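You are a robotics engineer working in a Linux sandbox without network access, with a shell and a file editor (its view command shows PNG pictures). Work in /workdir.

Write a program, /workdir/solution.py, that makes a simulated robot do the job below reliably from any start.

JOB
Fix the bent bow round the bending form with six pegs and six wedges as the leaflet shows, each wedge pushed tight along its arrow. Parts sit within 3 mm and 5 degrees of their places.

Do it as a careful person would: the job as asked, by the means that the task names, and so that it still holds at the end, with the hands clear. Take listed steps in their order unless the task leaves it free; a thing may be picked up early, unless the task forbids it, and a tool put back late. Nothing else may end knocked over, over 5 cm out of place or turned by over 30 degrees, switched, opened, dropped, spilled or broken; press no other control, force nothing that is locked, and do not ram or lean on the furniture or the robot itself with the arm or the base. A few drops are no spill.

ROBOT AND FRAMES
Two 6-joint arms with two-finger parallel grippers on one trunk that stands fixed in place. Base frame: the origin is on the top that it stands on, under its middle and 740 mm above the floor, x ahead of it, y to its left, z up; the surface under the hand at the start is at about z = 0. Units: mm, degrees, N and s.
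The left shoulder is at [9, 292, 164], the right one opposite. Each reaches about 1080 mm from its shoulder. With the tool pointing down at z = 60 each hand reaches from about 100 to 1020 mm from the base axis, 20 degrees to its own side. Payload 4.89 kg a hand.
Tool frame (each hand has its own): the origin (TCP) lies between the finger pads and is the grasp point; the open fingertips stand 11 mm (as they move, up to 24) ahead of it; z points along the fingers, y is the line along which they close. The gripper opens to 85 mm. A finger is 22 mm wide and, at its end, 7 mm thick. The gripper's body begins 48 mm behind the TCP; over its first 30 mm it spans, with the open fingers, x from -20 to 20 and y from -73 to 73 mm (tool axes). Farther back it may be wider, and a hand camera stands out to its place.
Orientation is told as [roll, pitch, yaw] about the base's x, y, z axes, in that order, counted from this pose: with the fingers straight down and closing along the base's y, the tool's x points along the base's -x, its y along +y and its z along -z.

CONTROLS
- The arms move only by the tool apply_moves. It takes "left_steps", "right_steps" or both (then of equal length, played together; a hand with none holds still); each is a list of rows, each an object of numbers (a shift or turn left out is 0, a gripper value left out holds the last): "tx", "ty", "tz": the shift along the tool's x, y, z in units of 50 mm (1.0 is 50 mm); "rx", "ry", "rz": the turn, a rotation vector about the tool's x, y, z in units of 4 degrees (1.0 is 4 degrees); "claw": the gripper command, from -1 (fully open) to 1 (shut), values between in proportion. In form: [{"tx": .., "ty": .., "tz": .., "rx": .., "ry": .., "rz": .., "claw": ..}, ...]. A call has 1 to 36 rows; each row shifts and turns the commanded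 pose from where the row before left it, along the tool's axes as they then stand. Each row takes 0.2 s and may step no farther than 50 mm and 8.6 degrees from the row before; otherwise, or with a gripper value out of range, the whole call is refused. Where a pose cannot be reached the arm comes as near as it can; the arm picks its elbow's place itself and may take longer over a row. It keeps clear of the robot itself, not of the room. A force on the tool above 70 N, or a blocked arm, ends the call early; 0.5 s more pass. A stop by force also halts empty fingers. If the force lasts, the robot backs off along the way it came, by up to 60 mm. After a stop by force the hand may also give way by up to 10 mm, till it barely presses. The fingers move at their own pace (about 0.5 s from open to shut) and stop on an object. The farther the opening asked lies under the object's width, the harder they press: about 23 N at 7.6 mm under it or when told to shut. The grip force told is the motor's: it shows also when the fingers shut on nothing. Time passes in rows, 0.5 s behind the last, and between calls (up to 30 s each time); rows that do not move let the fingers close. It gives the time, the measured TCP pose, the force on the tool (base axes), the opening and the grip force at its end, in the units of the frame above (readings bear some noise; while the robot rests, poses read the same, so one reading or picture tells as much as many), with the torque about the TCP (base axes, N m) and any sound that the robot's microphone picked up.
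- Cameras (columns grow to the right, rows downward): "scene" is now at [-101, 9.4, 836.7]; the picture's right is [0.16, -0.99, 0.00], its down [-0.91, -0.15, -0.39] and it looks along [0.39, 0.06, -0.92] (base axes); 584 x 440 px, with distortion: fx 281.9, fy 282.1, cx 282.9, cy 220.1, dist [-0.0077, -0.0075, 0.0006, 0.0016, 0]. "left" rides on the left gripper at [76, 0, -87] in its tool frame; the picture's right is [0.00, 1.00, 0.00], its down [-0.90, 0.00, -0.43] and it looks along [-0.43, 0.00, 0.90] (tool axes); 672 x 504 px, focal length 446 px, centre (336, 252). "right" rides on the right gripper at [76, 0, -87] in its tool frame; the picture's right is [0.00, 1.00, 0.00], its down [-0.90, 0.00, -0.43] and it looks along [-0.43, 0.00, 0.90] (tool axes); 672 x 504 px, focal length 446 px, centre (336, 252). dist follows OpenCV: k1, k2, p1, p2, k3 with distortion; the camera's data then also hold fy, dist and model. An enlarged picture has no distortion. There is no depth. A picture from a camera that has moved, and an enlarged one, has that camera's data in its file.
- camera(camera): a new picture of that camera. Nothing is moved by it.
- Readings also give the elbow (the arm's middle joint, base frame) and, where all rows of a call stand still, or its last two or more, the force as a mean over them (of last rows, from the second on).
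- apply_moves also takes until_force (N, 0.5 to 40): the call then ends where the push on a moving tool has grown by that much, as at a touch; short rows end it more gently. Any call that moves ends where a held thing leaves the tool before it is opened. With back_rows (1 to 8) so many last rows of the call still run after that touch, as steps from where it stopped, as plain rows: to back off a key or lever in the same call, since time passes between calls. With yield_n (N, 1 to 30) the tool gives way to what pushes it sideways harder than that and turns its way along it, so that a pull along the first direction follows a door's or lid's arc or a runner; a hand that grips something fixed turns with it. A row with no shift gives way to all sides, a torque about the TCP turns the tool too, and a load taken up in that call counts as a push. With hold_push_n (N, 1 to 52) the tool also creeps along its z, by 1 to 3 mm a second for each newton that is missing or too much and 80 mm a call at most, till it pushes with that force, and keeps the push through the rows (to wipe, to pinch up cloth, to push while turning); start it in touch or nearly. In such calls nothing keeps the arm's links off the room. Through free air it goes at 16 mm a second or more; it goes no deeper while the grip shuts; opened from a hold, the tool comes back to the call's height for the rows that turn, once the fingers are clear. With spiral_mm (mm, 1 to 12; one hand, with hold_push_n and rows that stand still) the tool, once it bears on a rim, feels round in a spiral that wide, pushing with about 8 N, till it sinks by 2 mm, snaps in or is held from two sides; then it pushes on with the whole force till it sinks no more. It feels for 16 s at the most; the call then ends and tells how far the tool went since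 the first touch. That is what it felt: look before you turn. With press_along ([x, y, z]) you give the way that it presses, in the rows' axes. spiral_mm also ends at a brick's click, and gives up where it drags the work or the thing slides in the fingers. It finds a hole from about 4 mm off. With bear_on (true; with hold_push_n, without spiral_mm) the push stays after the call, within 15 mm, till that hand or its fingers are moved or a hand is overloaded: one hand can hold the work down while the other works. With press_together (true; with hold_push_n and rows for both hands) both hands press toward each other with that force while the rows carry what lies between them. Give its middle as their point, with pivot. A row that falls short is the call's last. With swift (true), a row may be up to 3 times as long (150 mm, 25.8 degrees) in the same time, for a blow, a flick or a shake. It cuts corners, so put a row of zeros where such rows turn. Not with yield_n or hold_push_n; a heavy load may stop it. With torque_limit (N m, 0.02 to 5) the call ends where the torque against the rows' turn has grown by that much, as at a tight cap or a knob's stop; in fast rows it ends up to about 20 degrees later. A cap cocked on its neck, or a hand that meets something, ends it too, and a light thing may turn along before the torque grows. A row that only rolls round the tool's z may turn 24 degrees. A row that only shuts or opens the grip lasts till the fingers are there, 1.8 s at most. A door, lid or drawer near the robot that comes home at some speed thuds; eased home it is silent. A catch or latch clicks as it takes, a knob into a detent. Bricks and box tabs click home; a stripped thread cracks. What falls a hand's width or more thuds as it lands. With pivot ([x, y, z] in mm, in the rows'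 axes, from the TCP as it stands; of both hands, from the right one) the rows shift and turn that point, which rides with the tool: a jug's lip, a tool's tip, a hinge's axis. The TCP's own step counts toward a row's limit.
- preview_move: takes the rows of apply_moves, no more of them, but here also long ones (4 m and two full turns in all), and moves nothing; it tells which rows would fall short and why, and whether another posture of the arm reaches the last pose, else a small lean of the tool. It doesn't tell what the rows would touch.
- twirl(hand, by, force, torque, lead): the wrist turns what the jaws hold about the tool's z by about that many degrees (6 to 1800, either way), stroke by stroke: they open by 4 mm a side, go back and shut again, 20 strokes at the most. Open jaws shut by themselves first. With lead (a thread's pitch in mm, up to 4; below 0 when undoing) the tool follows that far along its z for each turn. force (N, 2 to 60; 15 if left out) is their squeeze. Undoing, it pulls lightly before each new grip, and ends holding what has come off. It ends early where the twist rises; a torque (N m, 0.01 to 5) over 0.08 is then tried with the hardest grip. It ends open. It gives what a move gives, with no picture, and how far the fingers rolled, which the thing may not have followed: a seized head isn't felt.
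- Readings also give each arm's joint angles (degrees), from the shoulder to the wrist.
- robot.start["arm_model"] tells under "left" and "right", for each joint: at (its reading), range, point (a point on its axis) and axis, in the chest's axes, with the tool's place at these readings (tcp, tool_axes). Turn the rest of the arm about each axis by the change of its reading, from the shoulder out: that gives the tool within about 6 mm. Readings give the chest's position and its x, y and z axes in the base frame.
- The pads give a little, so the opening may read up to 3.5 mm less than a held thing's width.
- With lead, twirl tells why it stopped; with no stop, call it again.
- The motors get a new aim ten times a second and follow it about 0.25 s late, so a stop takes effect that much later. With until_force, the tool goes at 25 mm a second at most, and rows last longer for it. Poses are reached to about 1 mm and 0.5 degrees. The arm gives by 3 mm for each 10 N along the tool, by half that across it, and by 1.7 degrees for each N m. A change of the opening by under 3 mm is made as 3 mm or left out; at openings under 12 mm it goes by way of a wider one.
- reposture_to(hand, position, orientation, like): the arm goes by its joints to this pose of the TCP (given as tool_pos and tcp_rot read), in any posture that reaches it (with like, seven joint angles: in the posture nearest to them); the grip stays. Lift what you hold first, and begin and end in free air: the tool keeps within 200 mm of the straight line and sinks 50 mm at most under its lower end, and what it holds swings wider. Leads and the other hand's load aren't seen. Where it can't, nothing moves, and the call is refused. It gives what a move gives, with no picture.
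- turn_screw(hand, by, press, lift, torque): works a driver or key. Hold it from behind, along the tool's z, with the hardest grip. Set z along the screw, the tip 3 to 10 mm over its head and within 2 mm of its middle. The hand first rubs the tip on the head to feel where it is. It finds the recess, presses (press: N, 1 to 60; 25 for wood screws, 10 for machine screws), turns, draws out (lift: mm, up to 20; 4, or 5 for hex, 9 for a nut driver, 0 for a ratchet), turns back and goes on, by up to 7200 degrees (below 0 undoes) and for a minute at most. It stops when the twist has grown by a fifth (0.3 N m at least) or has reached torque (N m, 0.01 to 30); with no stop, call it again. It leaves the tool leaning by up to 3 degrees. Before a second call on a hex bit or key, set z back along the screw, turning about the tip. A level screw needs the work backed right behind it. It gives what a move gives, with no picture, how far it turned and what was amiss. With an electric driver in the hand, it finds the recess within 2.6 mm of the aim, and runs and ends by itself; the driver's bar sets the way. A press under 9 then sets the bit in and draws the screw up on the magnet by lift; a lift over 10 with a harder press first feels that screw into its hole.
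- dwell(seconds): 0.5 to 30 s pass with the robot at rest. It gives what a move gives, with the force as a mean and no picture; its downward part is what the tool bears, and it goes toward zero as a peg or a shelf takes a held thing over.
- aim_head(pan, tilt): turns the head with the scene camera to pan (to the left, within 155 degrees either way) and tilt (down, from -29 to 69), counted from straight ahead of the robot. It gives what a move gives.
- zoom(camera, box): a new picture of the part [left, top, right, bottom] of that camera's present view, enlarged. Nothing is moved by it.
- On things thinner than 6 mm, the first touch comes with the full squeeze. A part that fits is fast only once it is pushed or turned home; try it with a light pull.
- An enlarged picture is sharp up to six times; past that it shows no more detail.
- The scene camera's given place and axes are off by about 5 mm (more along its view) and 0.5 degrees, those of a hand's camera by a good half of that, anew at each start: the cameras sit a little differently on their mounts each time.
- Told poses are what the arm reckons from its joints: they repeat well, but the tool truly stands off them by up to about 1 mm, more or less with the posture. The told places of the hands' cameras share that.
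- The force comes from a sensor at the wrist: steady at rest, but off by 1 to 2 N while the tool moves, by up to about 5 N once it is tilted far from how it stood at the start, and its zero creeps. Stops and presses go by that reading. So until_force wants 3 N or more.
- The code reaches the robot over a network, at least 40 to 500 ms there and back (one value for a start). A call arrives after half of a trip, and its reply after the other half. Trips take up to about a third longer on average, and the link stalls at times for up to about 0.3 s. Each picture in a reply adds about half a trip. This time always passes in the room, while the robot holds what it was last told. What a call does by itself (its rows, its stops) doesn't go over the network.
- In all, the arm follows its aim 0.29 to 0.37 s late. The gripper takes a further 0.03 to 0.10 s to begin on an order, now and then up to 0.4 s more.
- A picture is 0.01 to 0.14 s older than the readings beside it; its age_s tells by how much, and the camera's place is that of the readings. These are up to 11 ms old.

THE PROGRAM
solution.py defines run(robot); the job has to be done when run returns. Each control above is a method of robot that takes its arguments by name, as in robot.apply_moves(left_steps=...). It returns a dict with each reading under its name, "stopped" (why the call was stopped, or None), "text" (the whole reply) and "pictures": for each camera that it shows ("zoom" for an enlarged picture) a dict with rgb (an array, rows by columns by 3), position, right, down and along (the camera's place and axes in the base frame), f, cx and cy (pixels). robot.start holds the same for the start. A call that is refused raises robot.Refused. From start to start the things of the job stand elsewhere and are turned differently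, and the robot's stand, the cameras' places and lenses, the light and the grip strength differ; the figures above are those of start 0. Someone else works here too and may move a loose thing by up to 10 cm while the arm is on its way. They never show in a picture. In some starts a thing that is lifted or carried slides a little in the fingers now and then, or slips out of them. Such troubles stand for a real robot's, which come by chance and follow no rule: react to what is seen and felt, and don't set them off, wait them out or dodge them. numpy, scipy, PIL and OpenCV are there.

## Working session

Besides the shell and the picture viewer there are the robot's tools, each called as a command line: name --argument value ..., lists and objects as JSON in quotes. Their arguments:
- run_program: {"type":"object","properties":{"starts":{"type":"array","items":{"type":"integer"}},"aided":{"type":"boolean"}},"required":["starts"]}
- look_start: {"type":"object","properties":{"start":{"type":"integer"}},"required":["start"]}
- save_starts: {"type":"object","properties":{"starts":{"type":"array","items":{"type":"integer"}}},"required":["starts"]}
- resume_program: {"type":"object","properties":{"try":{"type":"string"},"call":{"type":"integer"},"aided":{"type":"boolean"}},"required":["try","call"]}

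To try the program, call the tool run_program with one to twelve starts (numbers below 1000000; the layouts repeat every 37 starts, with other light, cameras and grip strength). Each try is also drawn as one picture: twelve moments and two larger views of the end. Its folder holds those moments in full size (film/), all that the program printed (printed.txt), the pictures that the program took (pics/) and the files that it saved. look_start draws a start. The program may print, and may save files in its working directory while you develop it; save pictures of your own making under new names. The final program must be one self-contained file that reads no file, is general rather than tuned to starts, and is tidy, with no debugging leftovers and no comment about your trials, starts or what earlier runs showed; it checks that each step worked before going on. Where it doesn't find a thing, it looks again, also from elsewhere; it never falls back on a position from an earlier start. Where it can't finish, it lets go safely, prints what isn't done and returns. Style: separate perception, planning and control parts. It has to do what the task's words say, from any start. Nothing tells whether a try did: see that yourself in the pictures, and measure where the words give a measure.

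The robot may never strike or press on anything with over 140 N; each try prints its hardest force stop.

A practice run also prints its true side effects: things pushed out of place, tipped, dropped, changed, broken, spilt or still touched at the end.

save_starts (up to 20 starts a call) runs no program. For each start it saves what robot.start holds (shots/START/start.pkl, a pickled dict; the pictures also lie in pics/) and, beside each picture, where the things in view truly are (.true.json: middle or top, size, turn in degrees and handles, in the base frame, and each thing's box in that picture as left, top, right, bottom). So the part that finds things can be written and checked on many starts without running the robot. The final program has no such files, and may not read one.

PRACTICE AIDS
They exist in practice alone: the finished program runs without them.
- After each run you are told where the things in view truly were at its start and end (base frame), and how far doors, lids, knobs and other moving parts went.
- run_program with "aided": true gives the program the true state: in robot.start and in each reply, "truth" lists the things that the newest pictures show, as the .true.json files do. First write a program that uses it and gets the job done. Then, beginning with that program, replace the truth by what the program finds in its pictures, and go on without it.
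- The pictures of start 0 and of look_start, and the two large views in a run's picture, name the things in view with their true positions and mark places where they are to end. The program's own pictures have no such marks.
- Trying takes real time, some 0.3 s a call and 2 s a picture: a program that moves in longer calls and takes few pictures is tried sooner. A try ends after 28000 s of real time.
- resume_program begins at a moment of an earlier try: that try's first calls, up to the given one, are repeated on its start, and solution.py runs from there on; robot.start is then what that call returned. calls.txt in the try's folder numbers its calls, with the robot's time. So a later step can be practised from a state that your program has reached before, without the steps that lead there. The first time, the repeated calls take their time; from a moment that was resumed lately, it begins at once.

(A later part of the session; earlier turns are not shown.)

View /workdir/dev/scenes0.png

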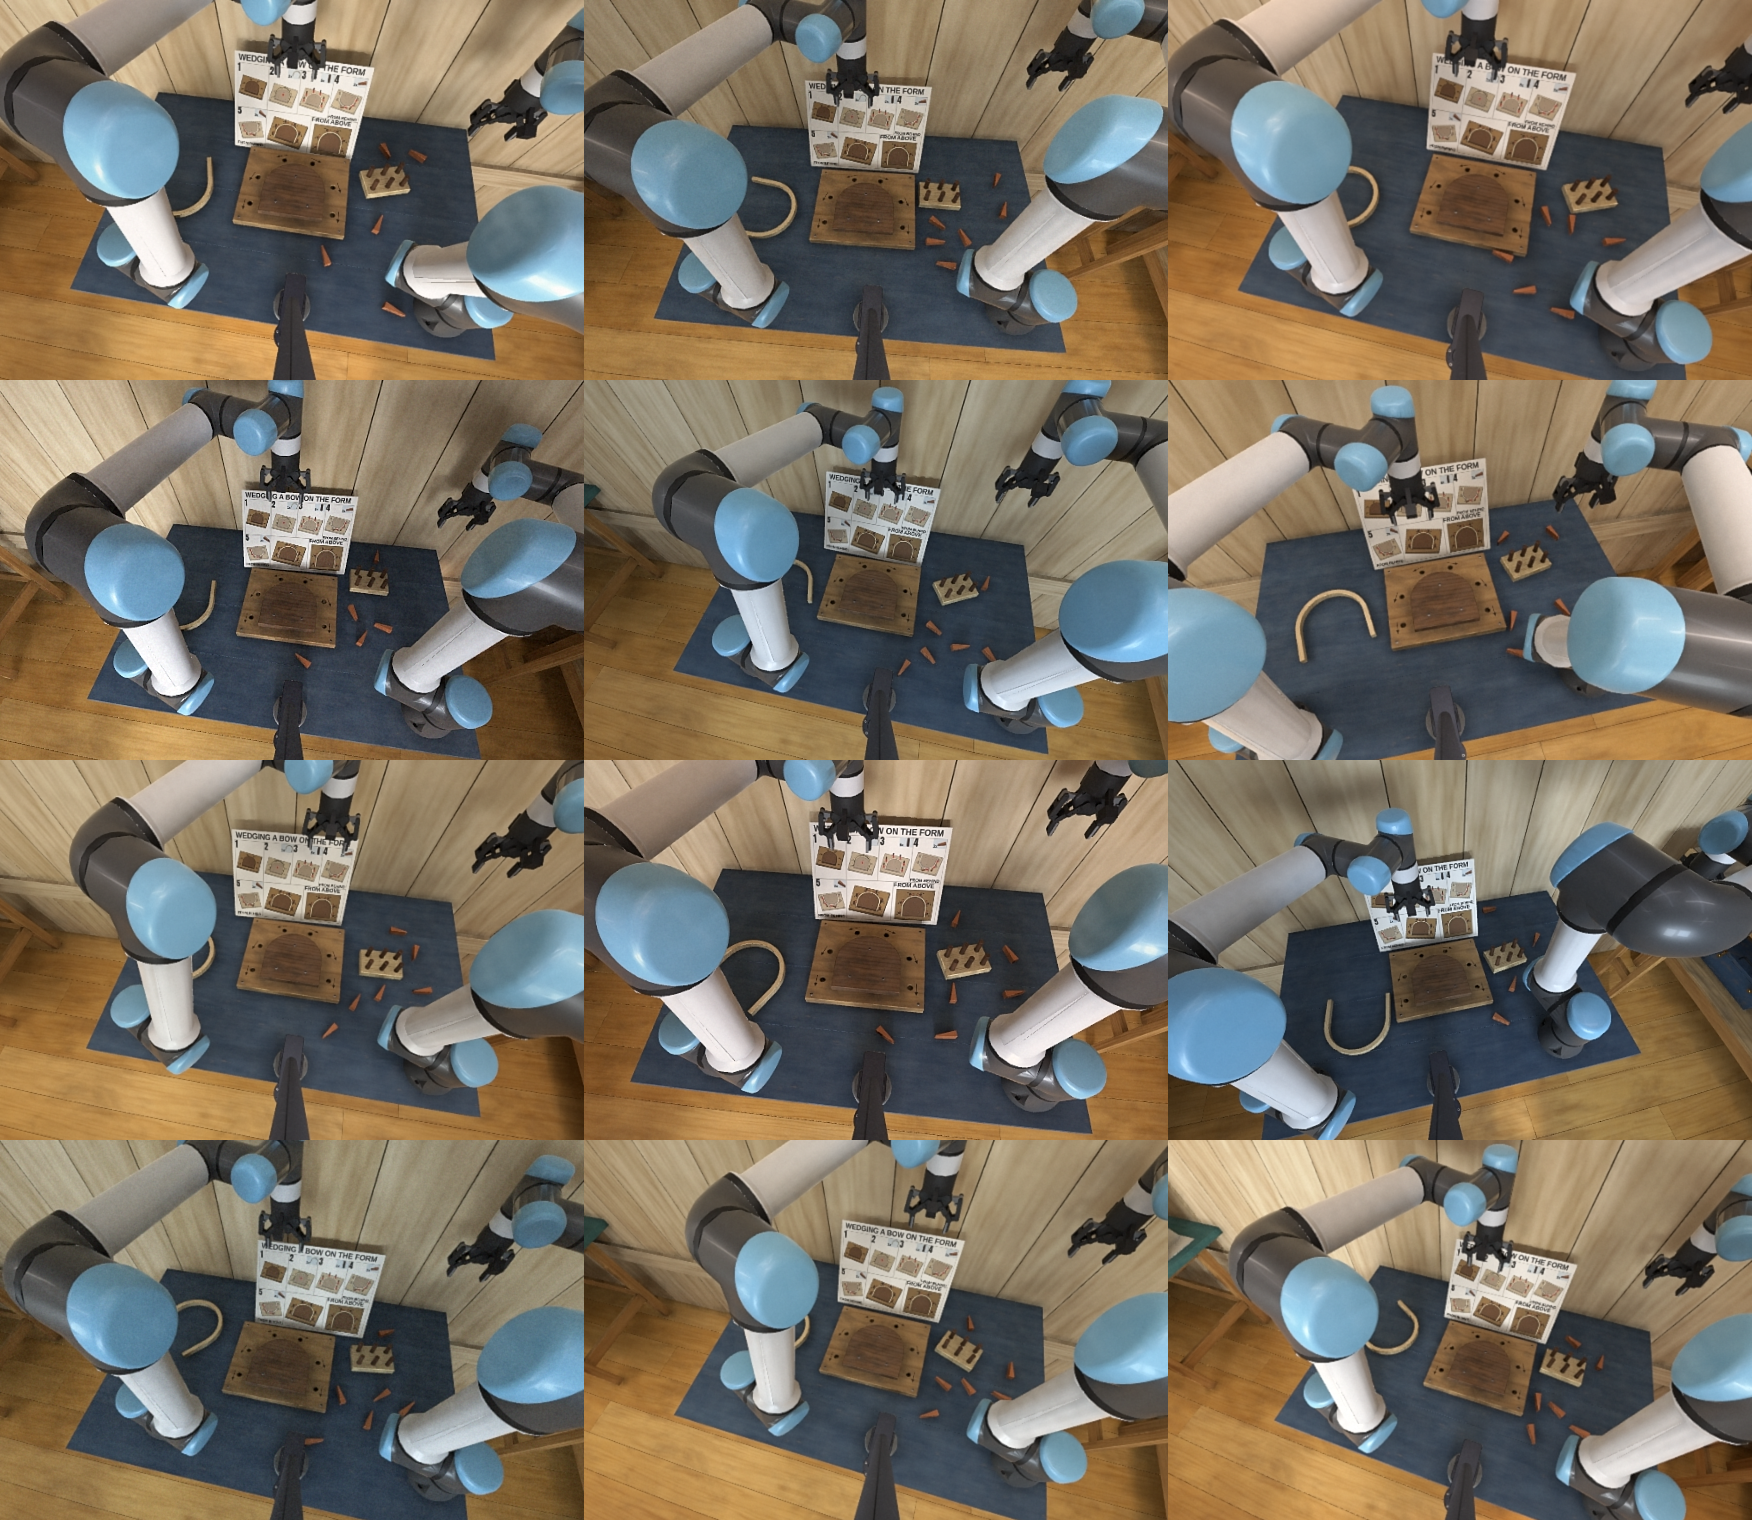

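```bash
cd /workdir; cat > dev/base.py <<'E'
import numpy as np, cv2, pickle, json
from scipy.spatial.transform import Rotation as Rot
R0=np.diag([-1.,1,-1])
def rpy2R(a): return Rot.from_euler('xyz',a,degrees=True).as_matrix()@R0
def R2rpy(R): return Rot.from_matrix(R@R0).as_euler('xyz',degrees=True)
class Arm:
    def __init__(s,robot,side):
        s.r=robot; s.side=side; s.last=robot.start
    def pose(s):
        return np.array(s.last[s.side+'_tool_pos']), rpy2R(s.last[s.side+'_tcp_rot'])
    def rows(s,p,R,step=45,ang=8,claw=None,start=None):
        p0,Rs=start or s.pose()
        rv=Rot.from_matrix(Rs.T@R).as_rotvec()
        n=max(1,int(np.ceil(np.linalg.norm(np.array(p)-p0)/step)),int(np.ceil(np.degrees(np.linalg.norm(rv))/ang)))
        out=[];Rc=Rs
        for i in range(n):
            d=Rc.T@((np.array(p)-p0)/n)/50; w=np.degrees(rv)/n/4
            row=dict(tx=d[0],ty=d[1],tz=d[2],rx=w[0],ry=w[1],rz=w[2])
            if claw is not None: row['claw']=claw
            out.append({k:float(v) for k,v in row.items()})
            Rc=Rc@Rot.from_rotvec(rv/n).as_matrix()
        return out
    def go(s,p,rpy,step=45,claw=None,**kw):
        rows=s.rows(p,rpy2R(rpy),step=step,claw=claw)
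        for i in range(0,len(rows),36):
            s.last=s.r.apply_moves(**{s.side+'_steps':rows[i:i+36]},**kw)
        L=s.last
        print(s.side,'want',np.round(p,1),rpy,'got',L[s.side+'_tool_pos'],L[s.side+'_tcp_rot'],'F',L[s.side+'_ft_force'],'w',L[s.side+'_gripper_width'],'stop',L['stopped'],'t',L['t'],list(L.get('pictures',{}).keys()))
        return L
E
cat dev/base.py > solution.py; cat >> solution.py <<'E'
def run(robot):
    L=Arm(robot,'left'); R=Arm(robot,'right')
    print(robot.start.get('truth'))
    r=L.go([450,450,350],[0,0,0])
    print(r['text']); print(r.keys())
    r=robot.camera(camera='scene'); print(r['text'])
    r=robot.zoom(camera='scene',box=[230,45,380,165]); print(r['text'])
    for b in ([230,60,310,120],[300,60,380,120],[230,105,310,165],[300,105,380,165]):
        robot.zoom(camera='scene',box=b)
    r=robot.zoom(camera='scene',box=[220,145,360,250])
    L.go([400,72,350],[0,-25,0])
    r=robot.camera(camera='left'); print(r['text'])
    for b in ([0,0,336,252],[336,0,672,252],[168,0,504,252],[0,150,336,402],[336,150,672,402],[168,150,504,402]):
        robot.zoom(camera='left',box=b)
    L.go([380,60,250],[0,25,0])
    robot.camera(camera='left')
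    L.go([300,60,250],[0,0,0])
    robot.camera(camera='left')
E
```

```text
(no output)
```

run_program --starts '[0]' --aided true

```text
start 0: the program ran to its end; ended at 10 s after 20 calls; force stops 0; side effects: none; picture: runs/004_start0/film.png
truly, at the start (base frame, mm): bent oak bow middle [321.0, 430.0, 10.0], turned 107.0 degrees; walnut peg middle [414.0, -212.0, 40.0], turned -72.0 degrees; cherry wedge middle [35.0, -287.0, 11.0], turned -110.0 degrees; walnut peg middle [429.0, -260.0, 40.0], turned -72.0 degrees; cherry wedge middle [294.0, -237.0, 11.0], turned -19.0 degrees; walnut peg middle [444.0, -307.0, 40.0], turned -72.0 degrees; cherry wedge middle [582.0, -257.0, 11.0], turned -153.0 degrees; walnut peg middle [462.0, -197.0, 40.0], turned -72.0 degrees; cherry wedge middle [583.0, -368.0, 11.0], turned 63.0 degrees; walnut peg middle [477.0, -245.0, 40.0], turned -72.0 degrees; cherry wedge middle [164.0, -78.0, 11.0], turned 24.0 degrees; walnut peg middle [492.0, -292.0, 40.0], turned -72.0 degrees; leaflet middle [622.0, 72.0, 133.0], turned -91.0 degrees; peg block middle [453.0, -252.0, 13.0], turned -72.0 degrees
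truly, at the end (base frame, mm): bent oak bow middle [321.0, 430.0, 10.0], turned 107.0 degrees; walnut peg middle [414.0, -212.0, 40.0], turned -72.0 degrees; cherry wedge middle [35.0, -287.0, 11.0], turned -110.0 degrees; walnut peg middle [429.0, -260.0, 40.0], turned -72.0 degrees; cherry wedge middle [294.0, -237.0, 11.0], turned -19.0 degrees; walnut peg middle [444.0, -307.0, 40.0], turned -72.0 degrees; cherry wedge middle [582.0, -257.0, 11.0], turned -153.0 degrees; walnut peg middle [462.0, -197.0, 40.0], turned -72.0 degrees; cherry wedge middle [583.0, -368.0, 11.0], turned 63.0 degrees; walnut peg middle [477.0, -245.0, 40.0], turned -72.0 degrees; cherry wedge middle [164.0, -78.0, 11.0], turned 24.0 degrees; walnut peg middle [492.0, -292.0, 40.0], turned -72.0 degrees; peg block middle [453.0, -252.0, 13.0], turned -72.0 degrees; leaflet middle [622.0, 72.0, 133.0], turned -91.0 degrees
p_z': [0.0, 22.0]}, {'name': 'walnut peg', 'centre': [477.0, -245.0, 40.0], 'size': [16.0, 16.0, 68.0], 'yaw': -72.0, 'tilt': 0, 'foot_top_z': [6.0, 74.0]}, {'name': 'cherry wedge', 'centre': [164.0, -78.0, 11.0], 'size': [60.0, 18.0, 22.0], 'yaw': 24.0, 'tilt': 0, 'foot_top_z': [0.0, 22.0]}, {'name': 'walnut peg', 'centre': [492.0, -292.0, 40.0], 'size': [16.0, 16.0, 68.0], 'yaw': -72.0, 'tilt': 0, 'foot_top_z': [6.0, 74.0]}, {'name': 'leaflet', 'centre': [622.0, 72.0, 133.0], 'size': [420.0, 193.0, 265.0], 'yaw': -91.0, 'tilt': 0, 'foot_top_z': [0.0, 265.0]}, {'name': 'peg block', 'centre': [453.0, -252.0, 13.0], 'size': [145.0, 95.0, 26.0], 'yaw': -72.0, 'tilt': 0, 'foot_top_z': [0.0, 26.0]}]
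left want [450 450 350] [0, 0, 0] got [449.6, 450.1, 349.4] [-0.2, 0.0, 0.0] F [0.1, 0.5, 0.1] w 85.3 stop None t 2.5 []
t: 2.5
left_tool_pos: [449.6, 450.1, 349.4]
left_tcp_rot: [-0.2, 0.0, 0.0]
left_ft_force: [0.1, 0.5, 0.1]
left_ft_torque: [-0.05, 0.02, -0.01]
left_gripper_width: 85.3
left_gripper_force: 0.1
left_joint angles: [-24.6, -17.0, 0.0, 103.9, 86.8, 89.8, -24.6]
left_elbow: [-50.1, 361.9, 570.0]
right_tool_pos: [470.1, -436.5, 273.3]
right_tcp_rot: [-0.1, -0.1, 0.2]
right_ft_force: [-0.1, -0.2, -0.1]
right_ft_torque: [0.03, -0.02, -0.01]
right_gripper_width: 85.3
right_gripper_force: 0.1
right_joint angles: [-21.3, -13.6, 0.0, 112.7, 99.3, 90.0, -21.5]
right_elbow: [-30.1, -377.1, 576.9]
left joints allow a turn about the tool's z of: [150.0, -200.0]
chest position: [0.1, 0.1, 163.9]
chest axes: [[1.0, 0.0001, 0.0], [-0.0001, 1.0, 0.0], [0.0, 0.0, 1.0]]
head pan, tilt: [9.2, 66.9]
dict_keys(['stopped', 'text', 't', 'left_tool_pos', 'left_tcp_rot', 'left_ft_force', 'left_ft_torque', 'left_gripper_width', 'left_gripper_force', 'left_joint angles', 'left_elbow', 'right_tool_pos', 'right_tcp_rot', 'right_ft_force', 'right_ft_torque', 'right_gripper_width', 'right_gripper_force', 'right_joint angles', 'right_elbow', "left joints allow a turn about the tool's z of", 'chest position', 'chest axes', 'head pan, tilt', 'truth', 'pictures'])
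taken
3.66 times; it has an f, cx and cy of its own
left want [400  72 350] [0, -25, 0] got [400.5, 72.1, 348.5] [0.5, -24.9, -0.2] F [-0.2, -0.4, -0.6] w 85.3 stop None t 5.7 []
taken
left want [380  60 250] [0, 25, 0] got [380.1, 59.6, 250.9] [-0.6, 24.8, -0.2] F [-0.1, 2.7, 0.4] w 85.3 stop None t 8.4 []
left want [300  60 250] [0, 0, 0] got [300.3, 60.1, 249.3] [0.1, 0.0, 0.0] F [0.2, 0.9, 0.2] w 85.3 stop None t 10.0 []
```

```bash
cd /workdir; ls runs/004_start0 runs/004_start0/pics; cat runs/004_start0/calls.txt
```

```text
runs/004_start0:
calls.txt
film
film.png
pics
printed.txt
solution.py

runs/004_start0/pics:
000_left.json
000_left.png
000_right.json
000_right.png
000_scene.json
000_scene.png
002_scene.json
002_scene.png
003_zoom.json
003_zoom.png
004_zoom.json
004_zoom.png
005_zoom.json
005_zoom.png
006_zoom.json
006_zoom.png
007_zoom.json
007_zoom.png
008_zoom.json
008_zoom.png
010_left.json
010_left.png
011_zoom.json
011_zoom.png
012_zoom.json
012_zoom.png
013_zoom.json
013_zoom.png
014_zoom.json
014_zoom.png
015_zoom.json
015_zoom.png
016_zoom.json
016_zoom.png
019_left.json
019_left.png
021_left.json
021_left.png
1 2.5 s apply_moves
2 2.6 s camera
3 2.7 s zoom
4 2.8 s zoom
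5 2.9 s zoom
6 3.0 s zoom
7 3.0 s zoom
8 3.1 s zoom
9 5.7 s apply_moves
10 5.7 s camera
11 5.8 s zoom
12 5.9 s zoom
13 6.0 s zoom
14 6.0 s zoom
15 6.1 s zoom
16 6.2 s zoom
17 8.4 s apply_moves
18 8.4 s camera
19 10.0 s apply_moves
20 10.0 s camera
```

View /workdir/runs/004_start0/film.png

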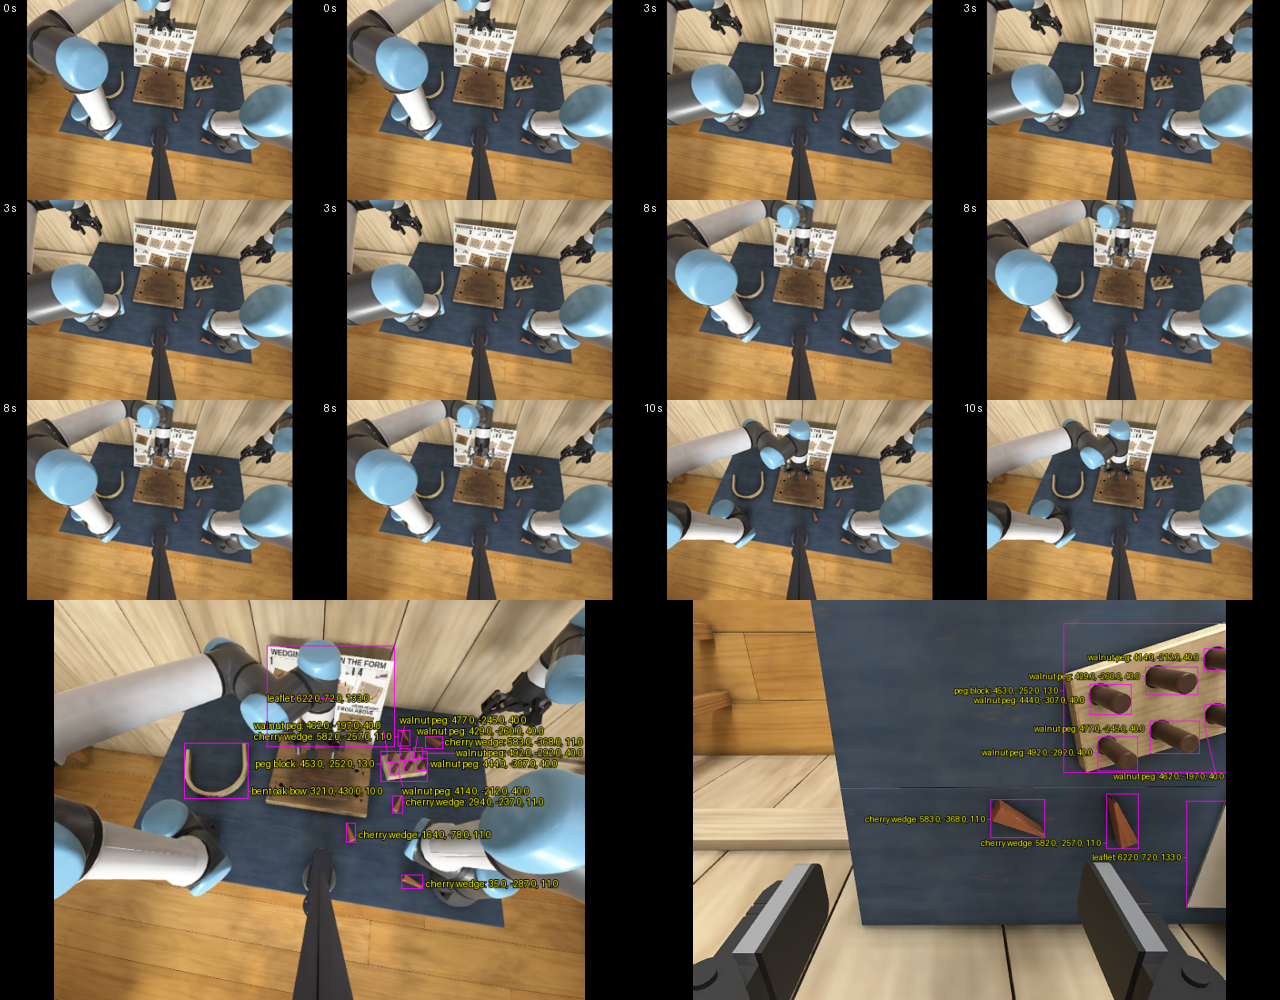

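```bash
cd /workdir; python3 -c "
import cv2,numpy as np
p='runs/004_start0/pics/'
im=cv2.imread(p+'010_left.png'); print(im.shape)
cv2.imwrite('dev/a.png',cv2.rotate(im,cv2.ROTATE_180))
ims=[cv2.rotate(cv2.imread(p+'%03d_zoom.png'%i),cv2.ROTATE_180) for i in range(11,17)]
print([i.shape for i in ims])
cv2.imwrite('dev/b.png',np.vstack([np.hstack([ims[4],ims[5],ims[3]]),np.hstack([ims[1],ims[2],ims[0]])]))
"
```

```text
(504, 672, 3)
[(504, 672, 3), (504, 672, 3), (504, 672, 3), (504, 672, 3), (504, 672, 3), (504, 672, 3)]
```

View /workdir/runs/004_start0/pics/003_zoom.png

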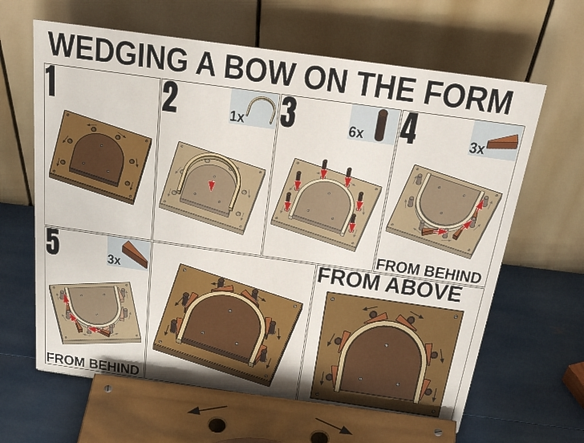

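View /workdir/dev/b.png

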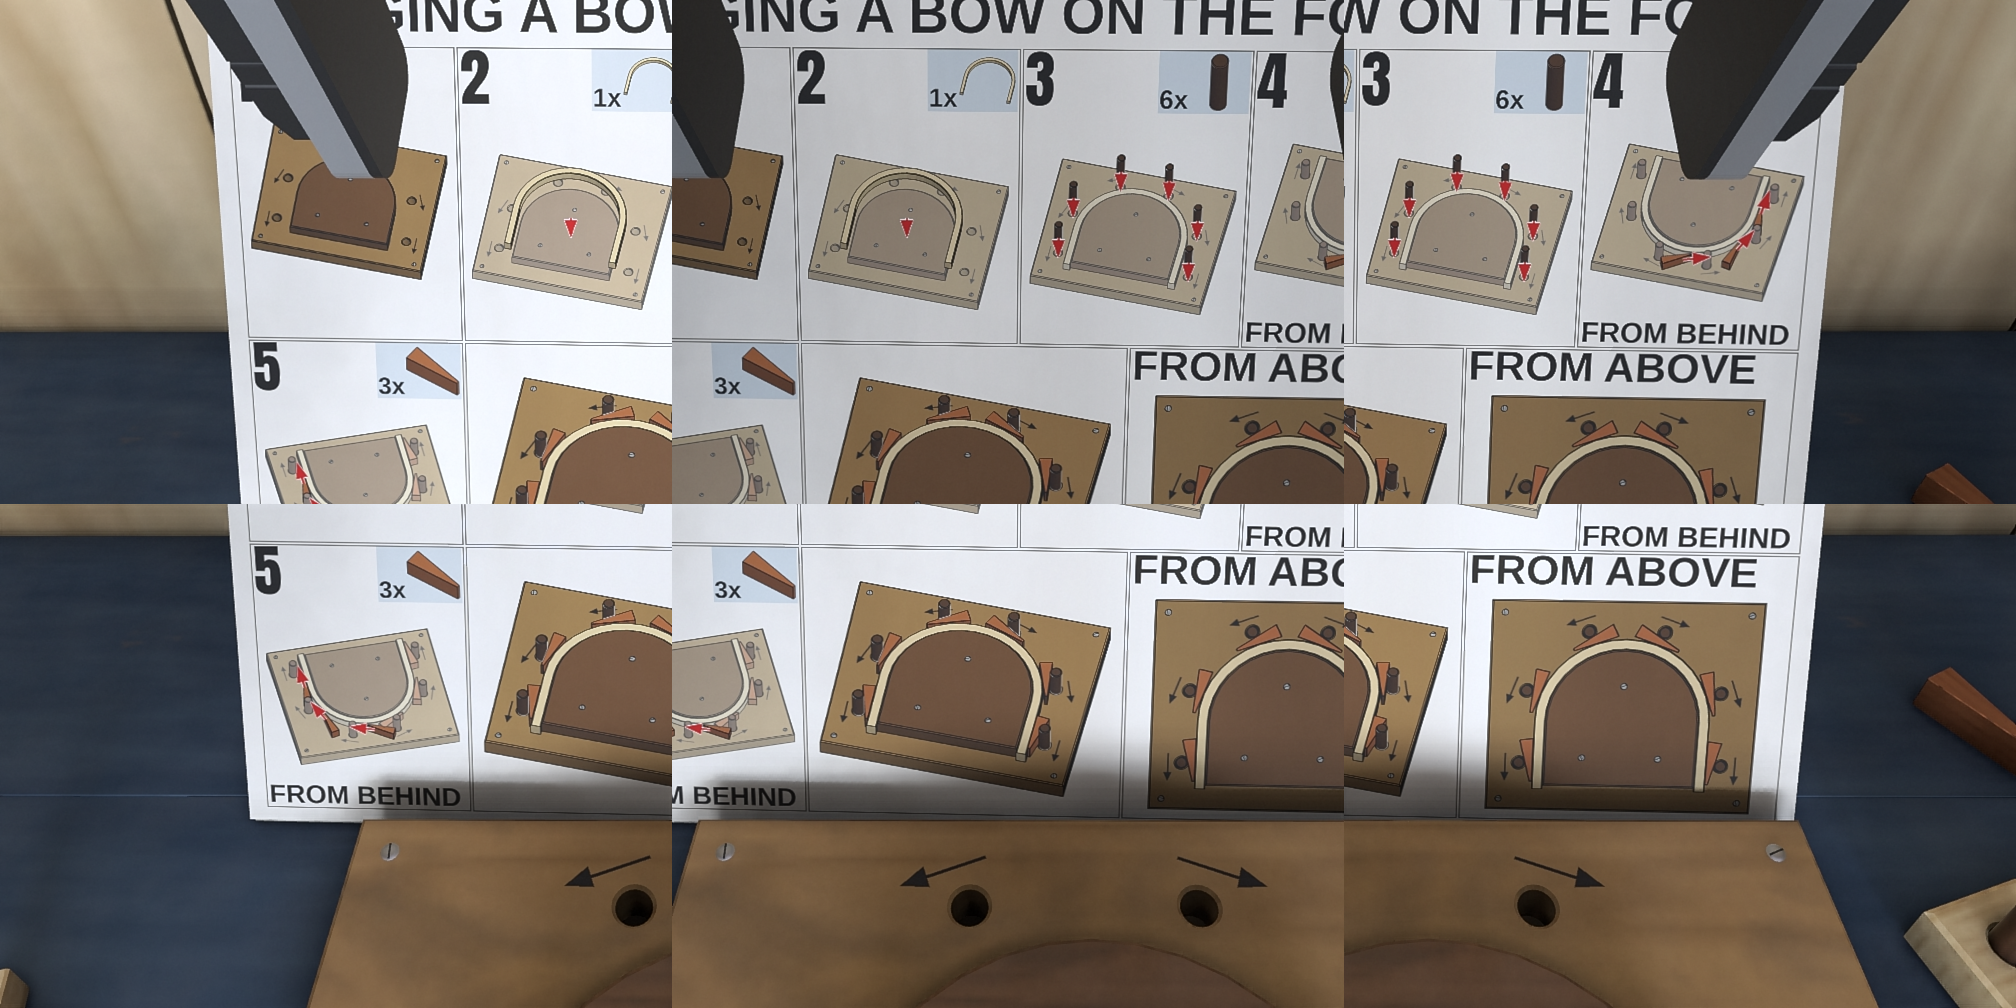

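View /workdir/runs/004_start0/pics/021_left.png

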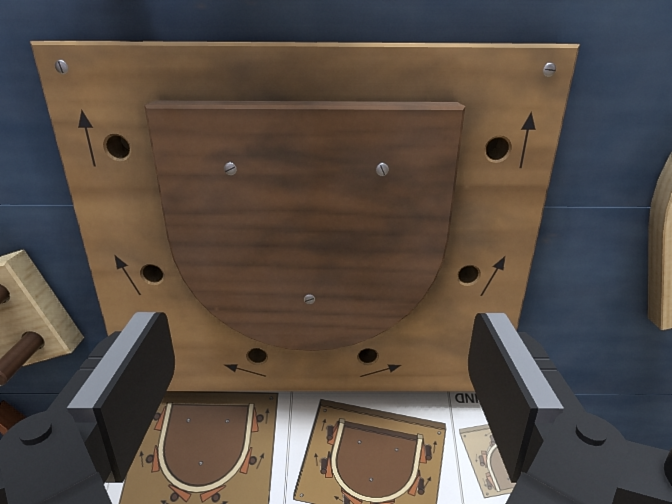

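```bash
cd /workdir; cat dev/base.py > solution.py; cat >> solution.py <<'E'
def zoom_at(robot,cam,P,half):
    pic=LAST[cam]
    d=np.array(P)-pic['position']; z=d@pic['along']
    u=pic['cx']+pic['f']*(d@pic['right'])/z; v=pic['cy']+pic['f']*(d@pic['down'])/z
    h=pic['f']*half/z
    b=[max(0,u-h),max(0,v-h*.75),min(672,u+h),min(504,v+h*.75)]
    return robot.zoom(camera=cam,box=[float(x) for x in b])
LAST={}
def cam(robot,c):
    LAST[c]=robot.camera(camera=c)['pictures'][c]
def run(robot):
    L=Arm(robot,'left'); R=Arm(robot,'right')
    L.go([400,72,350],[0,-25,0])
    cam(robot,'left')
    # panels (image coordinates in the upside-down view)
    for b in ([75,205,205,302],[330,85,460,182],[230,90,390,210],[90,85,250,205],[130,140,210,200]):
        robot.zoom(camera='left',box=b)
    L.go([400,72,350],[0,0,0])
    # straight down on the board
    L.go([330,62,230],[0,25.4,0]); cam(robot,'left')
    L.go([330,62,130],[0,0,0]); cam(robot,'left')
    L.go([330,62,230],[0,0,0]); cam(robot,'left')
    L.go([280,430,230],[0,25.4,0]); cam(robot,'left')
    L.go([280,430,200],[0,0,0]); cam(robot,'left')
    R.go([260,-237,100],[0,25.4,0]); cam(robot,'right'); zoom_at(robot,'right',[294,-237,11],50)
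    R.go([294,-237,100],[0,0,0]); cam(robot,'right'); zoom_at(robot,'right',[294,-237,11],50)
    R.go([294,-237,200],[0,0,0])
    R.go([420,-252,170],[0,25.4,0]); cam(robot,'right'); zoom_at(robot,'right',[453,-252,50],100)
    R.go([453,-252,170],[0,0,0]); cam(robot,'right'); zoom_at(robot,'right',[453,-252,50],100)
    R.go([250,-150,300],[0,0,0]); cam(robot,'right')
    R.go([200,-200,300],[0,25,0]); cam(robot,'right')
    R.go([450,-400,300],[0,0,0]); cam(robot,'right')
    r=robot.camera(camera='scene'); print(r.get('truth'))
E
```

```text
(no output)
```

run_program --starts '[0]' --aided true

```text
start 0: the program ran to its end; ended at 28 s after 38 calls; force stops 0; side effects: none; picture: runs/005_start0/film.png
truly, at the start (base frame, mm): bent oak bow middle [321.0, 430.0, 10.0], turned 107.0 degrees; walnut peg middle [414.0, -212.0, 40.0], turned -72.0 degrees; cherry wedge middle [35.0, -287.0, 11.0], turned -110.0 degrees; walnut peg middle [429.0, -260.0, 40.0], turned -72.0 degrees; cherry wedge middle [294.0, -237.0, 11.0], turned -19.0 degrees; walnut peg middle [444.0, -307.0, 40.0], turned -72.0 degrees; cherry wedge middle [582.0, -257.0, 11.0], turned -153.0 degrees; walnut peg middle [462.0, -197.0, 40.0], turned -72.0 degrees; cherry wedge middle [583.0, -368.0, 11.0], turned 63.0 degrees; walnut peg middle [477.0, -245.0, 40.0], turned -72.0 degrees; cherry wedge middle [164.0, -78.0, 11.0], turned 24.0 degrees; walnut peg middle [492.0, -292.0, 40.0], turned -72.0 degrees; leaflet middle [622.0, 72.0, 133.0], turned -91.0 degrees; peg block middle [453.0, -252.0, 13.0], turned -72.0 degrees
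truly, at the end (base frame, mm): bent oak bow middle [321.0, 430.0, 10.0], turned 107.0 degrees; walnut peg middle [414.0, -212.0, 40.0], turned -72.0 degrees; cherry wedge middle [35.0, -287.0, 11.0], turned -110.0 degrees; walnut peg middle [429.0, -260.0, 40.0], turned -72.0 degrees; cherry wedge middle [294.0, -237.0, 11.0], turned -19.0 degrees; walnut peg middle [444.0, -307.0, 40.0], turned -72.0 degrees; cherry wedge middle [582.0, -257.0, 11.0], turned -153.0 degrees; walnut peg middle [462.0, -197.0, 40.0], turned -72.0 degrees; cherry wedge middle [583.0, -368.0, 11.0], turned 63.0 degrees; walnut peg middle [477.0, -245.0, 40.0], turned -72.0 degrees; cherry wedge middle [164.0, -78.0, 11.0], turned 24.0 degrees; walnut peg middle [492.0, -292.0, 40.0], turned -72.0 degrees; peg block middle [453.0, -252.0, 13.0], turned -72.0 degrees
0, -0.1, 0.0] F [0.0, 0.2, -0.5] w 85.3 stop None t 18.2 []
right want [ 420 -252  170] [0, 25.4, 0] got [420.3, -252.3, 169.2] [0.1, 25.4, 0.2] F [-0.8, 0.5, 1.4] w 85.3 stop None t 19.8 []
right want [ 453 -252  170] [0, 0, 0] got [452.5, -252.1, 170.8] [-0.2, 0.1, -0.4] F [-0.3, 0.1, 0.2] w 85.3 stop None t 21.5 []
right want [ 250 -150  300] [0, 0, 0] got [249.3, -151.0, 298.5] [-0.1, -0.2, 0.0] F [0.1, -0.1, 0.2] w 85.3 stop None t 23.6 []
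right want [ 200 -200  300] [0, 25, 0] got [200.2, -199.9, 300.2] [0.4, 25.0, 0.3] F [-0.9, 0.8, 1.1] w 85.3 stop None t 25.2 []
right want [ 450 -400  300] [0, 0, 0] got [450.9, -399.7, 300.7] [0.0, 0.5, -0.1] F [0.0, -0.2, -0.4] w 85.3 stop None t 27.6 []
[{'name': 'bent oak bow', 'centre': [321.0, 430.0, 10.0], 'size': [228.0, 209.0, 20.0], 'yaw': 107.0, 'tilt': 0, 'foot_top_z': [0.0, 20.0]}, {'name': 'walnut peg', 'centre': [414.0, -212.0, 40.0], 'size': [16.0, 16.0, 68.0], 'yaw': -72.0, 'tilt': 0, 'foot_top_z': [6.0, 74.0]}, {'name': 'cherry wedge', 'centre': [35.0, -287.0, 11.0], 'size': [60.0, 18.0, 22.0], 'yaw': -110.0, 'tilt': 0, 'foot_top_z': [0.0, 22.0]}, {'name': 'walnut peg', 'centre': [429.0, -260.0, 40.0], 'size': [16.0, 16.0, 68.0], 'yaw': -72.0, 'tilt': 0, 'foot_top_z': [6.0, 74.0]}, {'name': 'cherry wedge', 'centre': [294.0, -237.0, 11.0], 'size': [60.0, 18.0, 22.0], 'yaw': -19.0, 'tilt': 0, 'foot_top_z': [0.0, 22.0]}, {'name': 'walnut peg', 'centre': [444.0, -307.0, 40.0], 'size': [16.0, 16.0, 68.0], 'yaw': -72.0, 'tilt': 0, 'foot_top_z': [6.0, 74.0]}, {'name': 'cherry wedge', 'centre': [582.0, -257.0, 11.0], 'size': [60.0, 18.0, 22.0], 'yaw': -153.0, 'tilt': 0, 'foot_top_z': [0.0, 22.0]}, {'name': 'walnut peg', 'centre': [462.0, -197.0, 40.0], 'size': [16.0, 16.0, 68.0], 'yaw': -72.0, 'tilt': 0, 'foot_top_z': [6.0, 74.0]}, {'name': 'cherry wedge', 'centre': [583.0, -368.0, 11.0], 'size': [60.0, 18.0, 22.0], 'yaw': 63.0, 'tilt': 0, 'foot_top_z': [0.0, 22.0]}, {'name': 'walnut peg', 'centre': [477.0, -245.0, 40.0], 'size': [16.0, 16.0, 68.0], 'yaw': -72.0, 'tilt': 0, 'foot_top_z': [6.0, 74.0]}, {'name': 'cherry wedge', 'centre': [164.0, -78.0, 11.0], 'size': [60.0, 18.0, 22.0], 'yaw': 24.0, 'tilt': 0, 'foot_top_z': [0.0, 22.0]}, {'name': 'walnut peg', 'centre':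 [492.0, -292.0, 40.0], 'size': [16.0, 16.0, 68.0], 'yaw': -72.0, 'tilt': 0, 'foot_top_z': [6.0, 74.0]}, {'name': 'peg block', 'centre': [453.0, -252.0, 13.0], 'size': [145.0, 95.0, 26.0], 'yaw': -72.0, 'tilt': 0, 'foot_top_z': [0.0, 26.0]}]
```

```bash
cd /workdir; ls runs/005_start0/pics/*.png | tr '\n' ' '; head -c 2500 runs/005_start0/printed.txt; cat > dev/mont.py <<'E'
import cv2,numpy as np,sys
# usage: mont.py out cols rot scale files...
out,cols,rot,sc=sys.argv[1],int(sys.argv[2]),int(sys.argv[3]),float(sys.argv[4])
ims=[cv2.imread(f) for f in sys.argv[5:]]
ims=[cv2.rotate(i,cv2.ROTATE_180) if rot else i for i in ims]
H=max(i.shape[0] for i in ims);W=max(i.shape[1] for i in ims)
o=[]
for i,f in zip(ims,sys.argv[5:]):
    c=np.zeros((H,W,3),np.uint8); c[:i.shape[0],:i.shape[1]]=i
    c=cv2.resize(c,None,fx=sc,fy=sc,interpolation=cv2.INTER_AREA)
    cv2.putText(c,f.split('/')[-1],(3,14),0,0.45,(0,255,255),1); o.append(c)
while len(o)%cols: o.append(np.zeros_like(o[0]))
cv2.imwrite(out,np.vstack([np.hstack(o[r:r+cols]) for r in range(0,len(o),cols)]))
E
cd runs/005_start0/pics; python3 /workdir/dev/mont.py /workdir/dev/a.png 2 1 1 $(ls *zoom.png | head -4)
```

```text
runs/005_start0/pics/000_left.png runs/005_start0/pics/000_right.png runs/005_start0/pics/000_scene.png runs/005_start0/pics/002_left.png runs/005_start0/pics/003_zoom.png runs/005_start0/pics/004_zoom.png runs/005_start0/pics/005_zoom.png runs/005_start0/pics/006_zoom.png runs/005_start0/pics/007_zoom.png runs/005_start0/pics/011_left.png runs/005_start0/pics/013_left.png runs/005_start0/pics/015_left.png runs/005_start0/pics/018_left.png runs/005_start0/pics/020_left.png runs/005_start0/pics/022_right.png runs/005_start0/pics/023_zoom.png runs/005_start0/pics/026_right.png runs/005_start0/pics/027_zoom.png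 runs/005_start0/pics/030_right.png runs/005_start0/pics/031_zoom.png runs/005_start0/pics/033_right.png runs/005_start0/pics/034_zoom.png runs/005_start0/pics/037_right.png runs/005_start0/pics/039_right.png runs/005_start0/pics/041_right.png runs/005_start0/pics/042_scene.png left want [400  72 350] [0, -25, 0] got [400.2, 72.3, 349.5] [0.1, -24.9, 0.0] F [0.7, -0.6, -0.9] w 85.3 stop None t 1.5 []
left want [400  72 350] [0, 0, 0] got [400.3, 70.9, 350.4] [-0.1, -0.1, -0.1] F [-0.2, 0.3, -0.1] w 85.3 stop None t 3.7 []
left want [330  62 230] [0, 25.4, 0] got [329.7, 62.8, 229.6] [0.4, 25.3, 0.2] F [0.1, 2.5, 0.6] w 85.3 stop None t 5.2 []
left want [330  62 130] [0, 0, 0] got [329.8, 61.0, 130.1] [-0.2, 0.2, 0.1] F [-0.2, 0.3, 0.1] w 85.3 stop None t 6.9 []
left want [330  62 230] [0, 0, 0] got [329.7, 62.1, 230.7] [-0.1, -0.2, 0.1] F [-0.1, 1.1, -0.2] w 85.3 stop None t 8.3 []
left want [280 430 230] [0, 25.4, 0] got [281.1, 430.8, 229.1] [-0.3, 25.4, -0.3] F [-0.5, 2.1, 0.3] w 85.3 stop None t 11.1 []
left want [280 430 200] [0, 0, 0] got [280.6, 429.5, 201.1] [0.4, 0.1, -0.2] F [-0.1, 1.1, 0.1] w 85.3 stop None t 12.7 []
right want [ 260 -237  100] [0, 25.4, 0] got [259.1, -236.6, 99.3] [-0.3, 25.4, -0.1] F [-0.6, 0.6, 1.3] w 85.3 stop None t 15.1 []
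right want [ 294 -237  100] [0, 0, 0] got [294.7, -237.6, 101.0] [0.4, 0.1, 0.0] F [-0.7, 0.7, 0.1] w 85.3 stop None t 16.7 []
right want [ 294 -237  200] [0, 0, 0] got [293.9, -236.4, 199.8] [0.0, -0.1, 0.0] F [0.0, 0.2, -0.5] w 85.3 stop None t 18.2 []
right want [ 420 -252  170] [0, 25.4, 0] got [420.3, -252.3, 169.2] [0.1, 25.4, 0.2] F [-0.8, 0.5, 1.4] w 85.3 stop None t 19.8 []
right want [ 453 -252  170] [0, 0, 0] got [452.5, -252.1, 170.8] [-0.2, 0.1, -0.4] F [-0.3, 0.1, 0.2] w 85.3 stop None t 21.5 []
right want [ 250 -150  300] [0, 0, 0] got [249.3, -151.0, 298.5] [-0.1, -0.2, 0.0] F [0.1, -0.1, 0.2] w 85.3 stop None t 23.6 []
right want [ 200 -200  300] [0, 25, 0] got [200.2, -199.9, 300.2] [0.4, 25.0, 0.3] F [-0.9, 0.8, 1.1] w 85.3 stop None t 25.2 []
right want [ 450 -400  300] [0, 0, 0] got [450.9, -399.7, 300.7] [0.0, 0.5, -0.1] F [0.0, -0.2, -0.4] w 85.3 stop None t 27.6 []
[{'name': 'bent oak bow', 'centre': [321.0, 430.0, 10.0], 'size': [228.0, 209.0, 20.0], 'yaw': 107.0, 'tilt': 0, 'foot_top_z': [0.0, 20.0]}, {'name': 'walnut peg', 'centre': [414.0, -212.0, 40.0], 'size': [16.0, 16.0, 68.0], 'yaw': -72.0, 'tilt': 0, 'foot_top_z': [6.0, 74.0]}, {'name': 'cherry wedge', 'centre': [35.0, -287.0, 11.0], 'size': [60.0, 18.0, 22.0], 'yaw': -110.0, 'tilt': 0, 'foot_top_z': [0.0, 22.0]}, {'name': 'walnut peg', 'centre': [429.0, -260.0, 40.0], 'size': [16.0, 16.0, 68.0], 'yaw': -72.0, 'tilt': 0, 'foot_top_z': [6.0, 74.0]}, {'name': 'cherry wedge', 'centre': [294.0, -2
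```

View /workdir/dev/a.png

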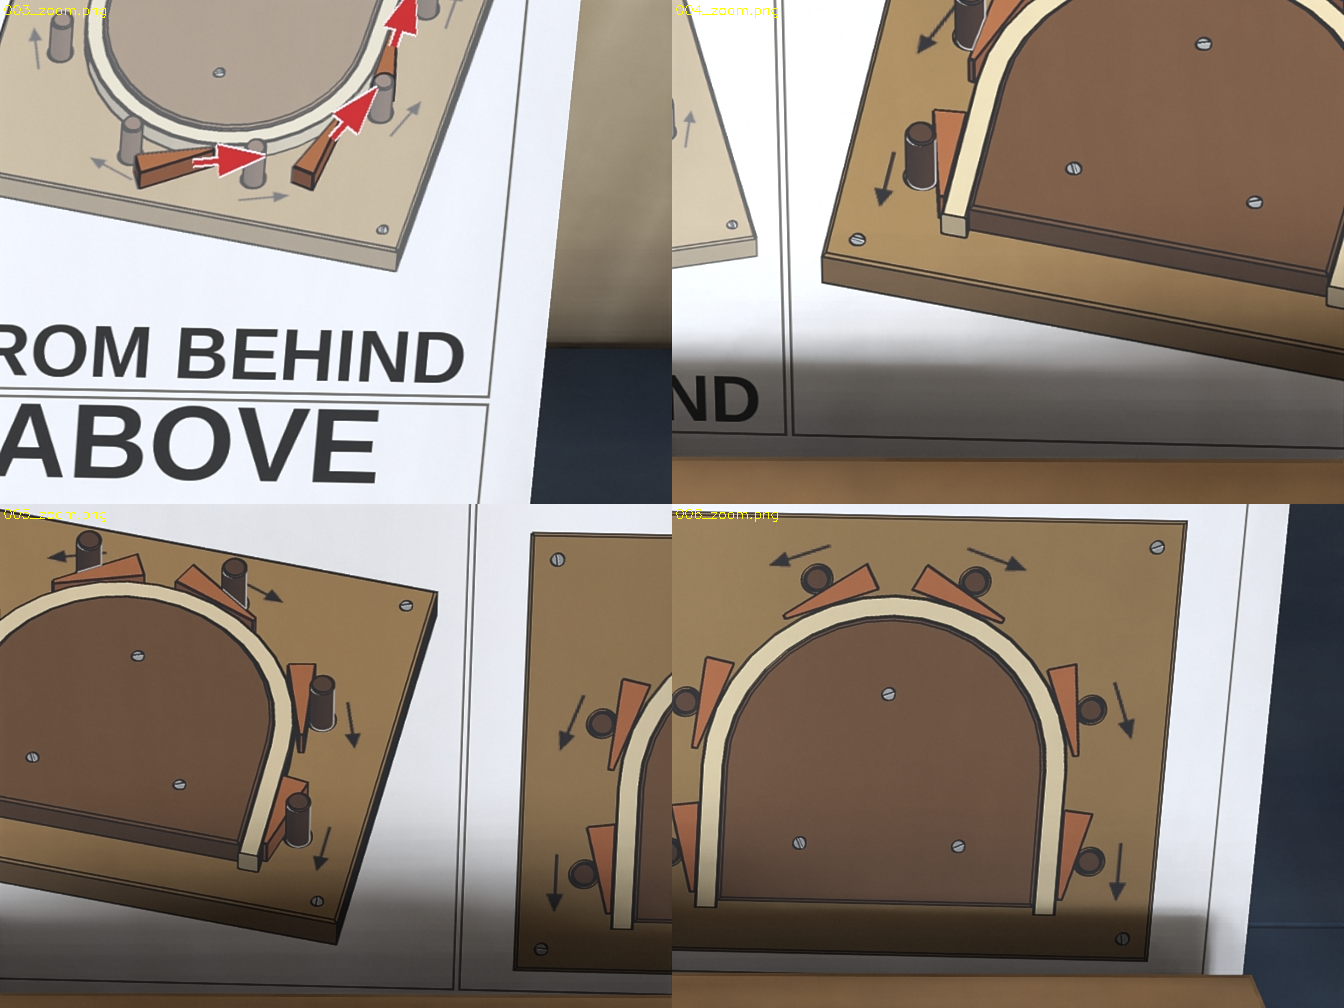

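```bash
cd /workdir/runs/005_start0/pics; python3 /workdir/dev/mont.py /workdir/dev/a.png 3 0 1 011_left.png 013_left.png 018_left.png 020_left.png 023_zoom.png 027_zoom.png;  python3 /workdir/dev/mont.py /workdir/dev/b.png 3 0 1 031_zoom.png 034_zoom.png 037_right.png 039_right.png 041_right.png 026_right.png
```

```text
(no output)
```

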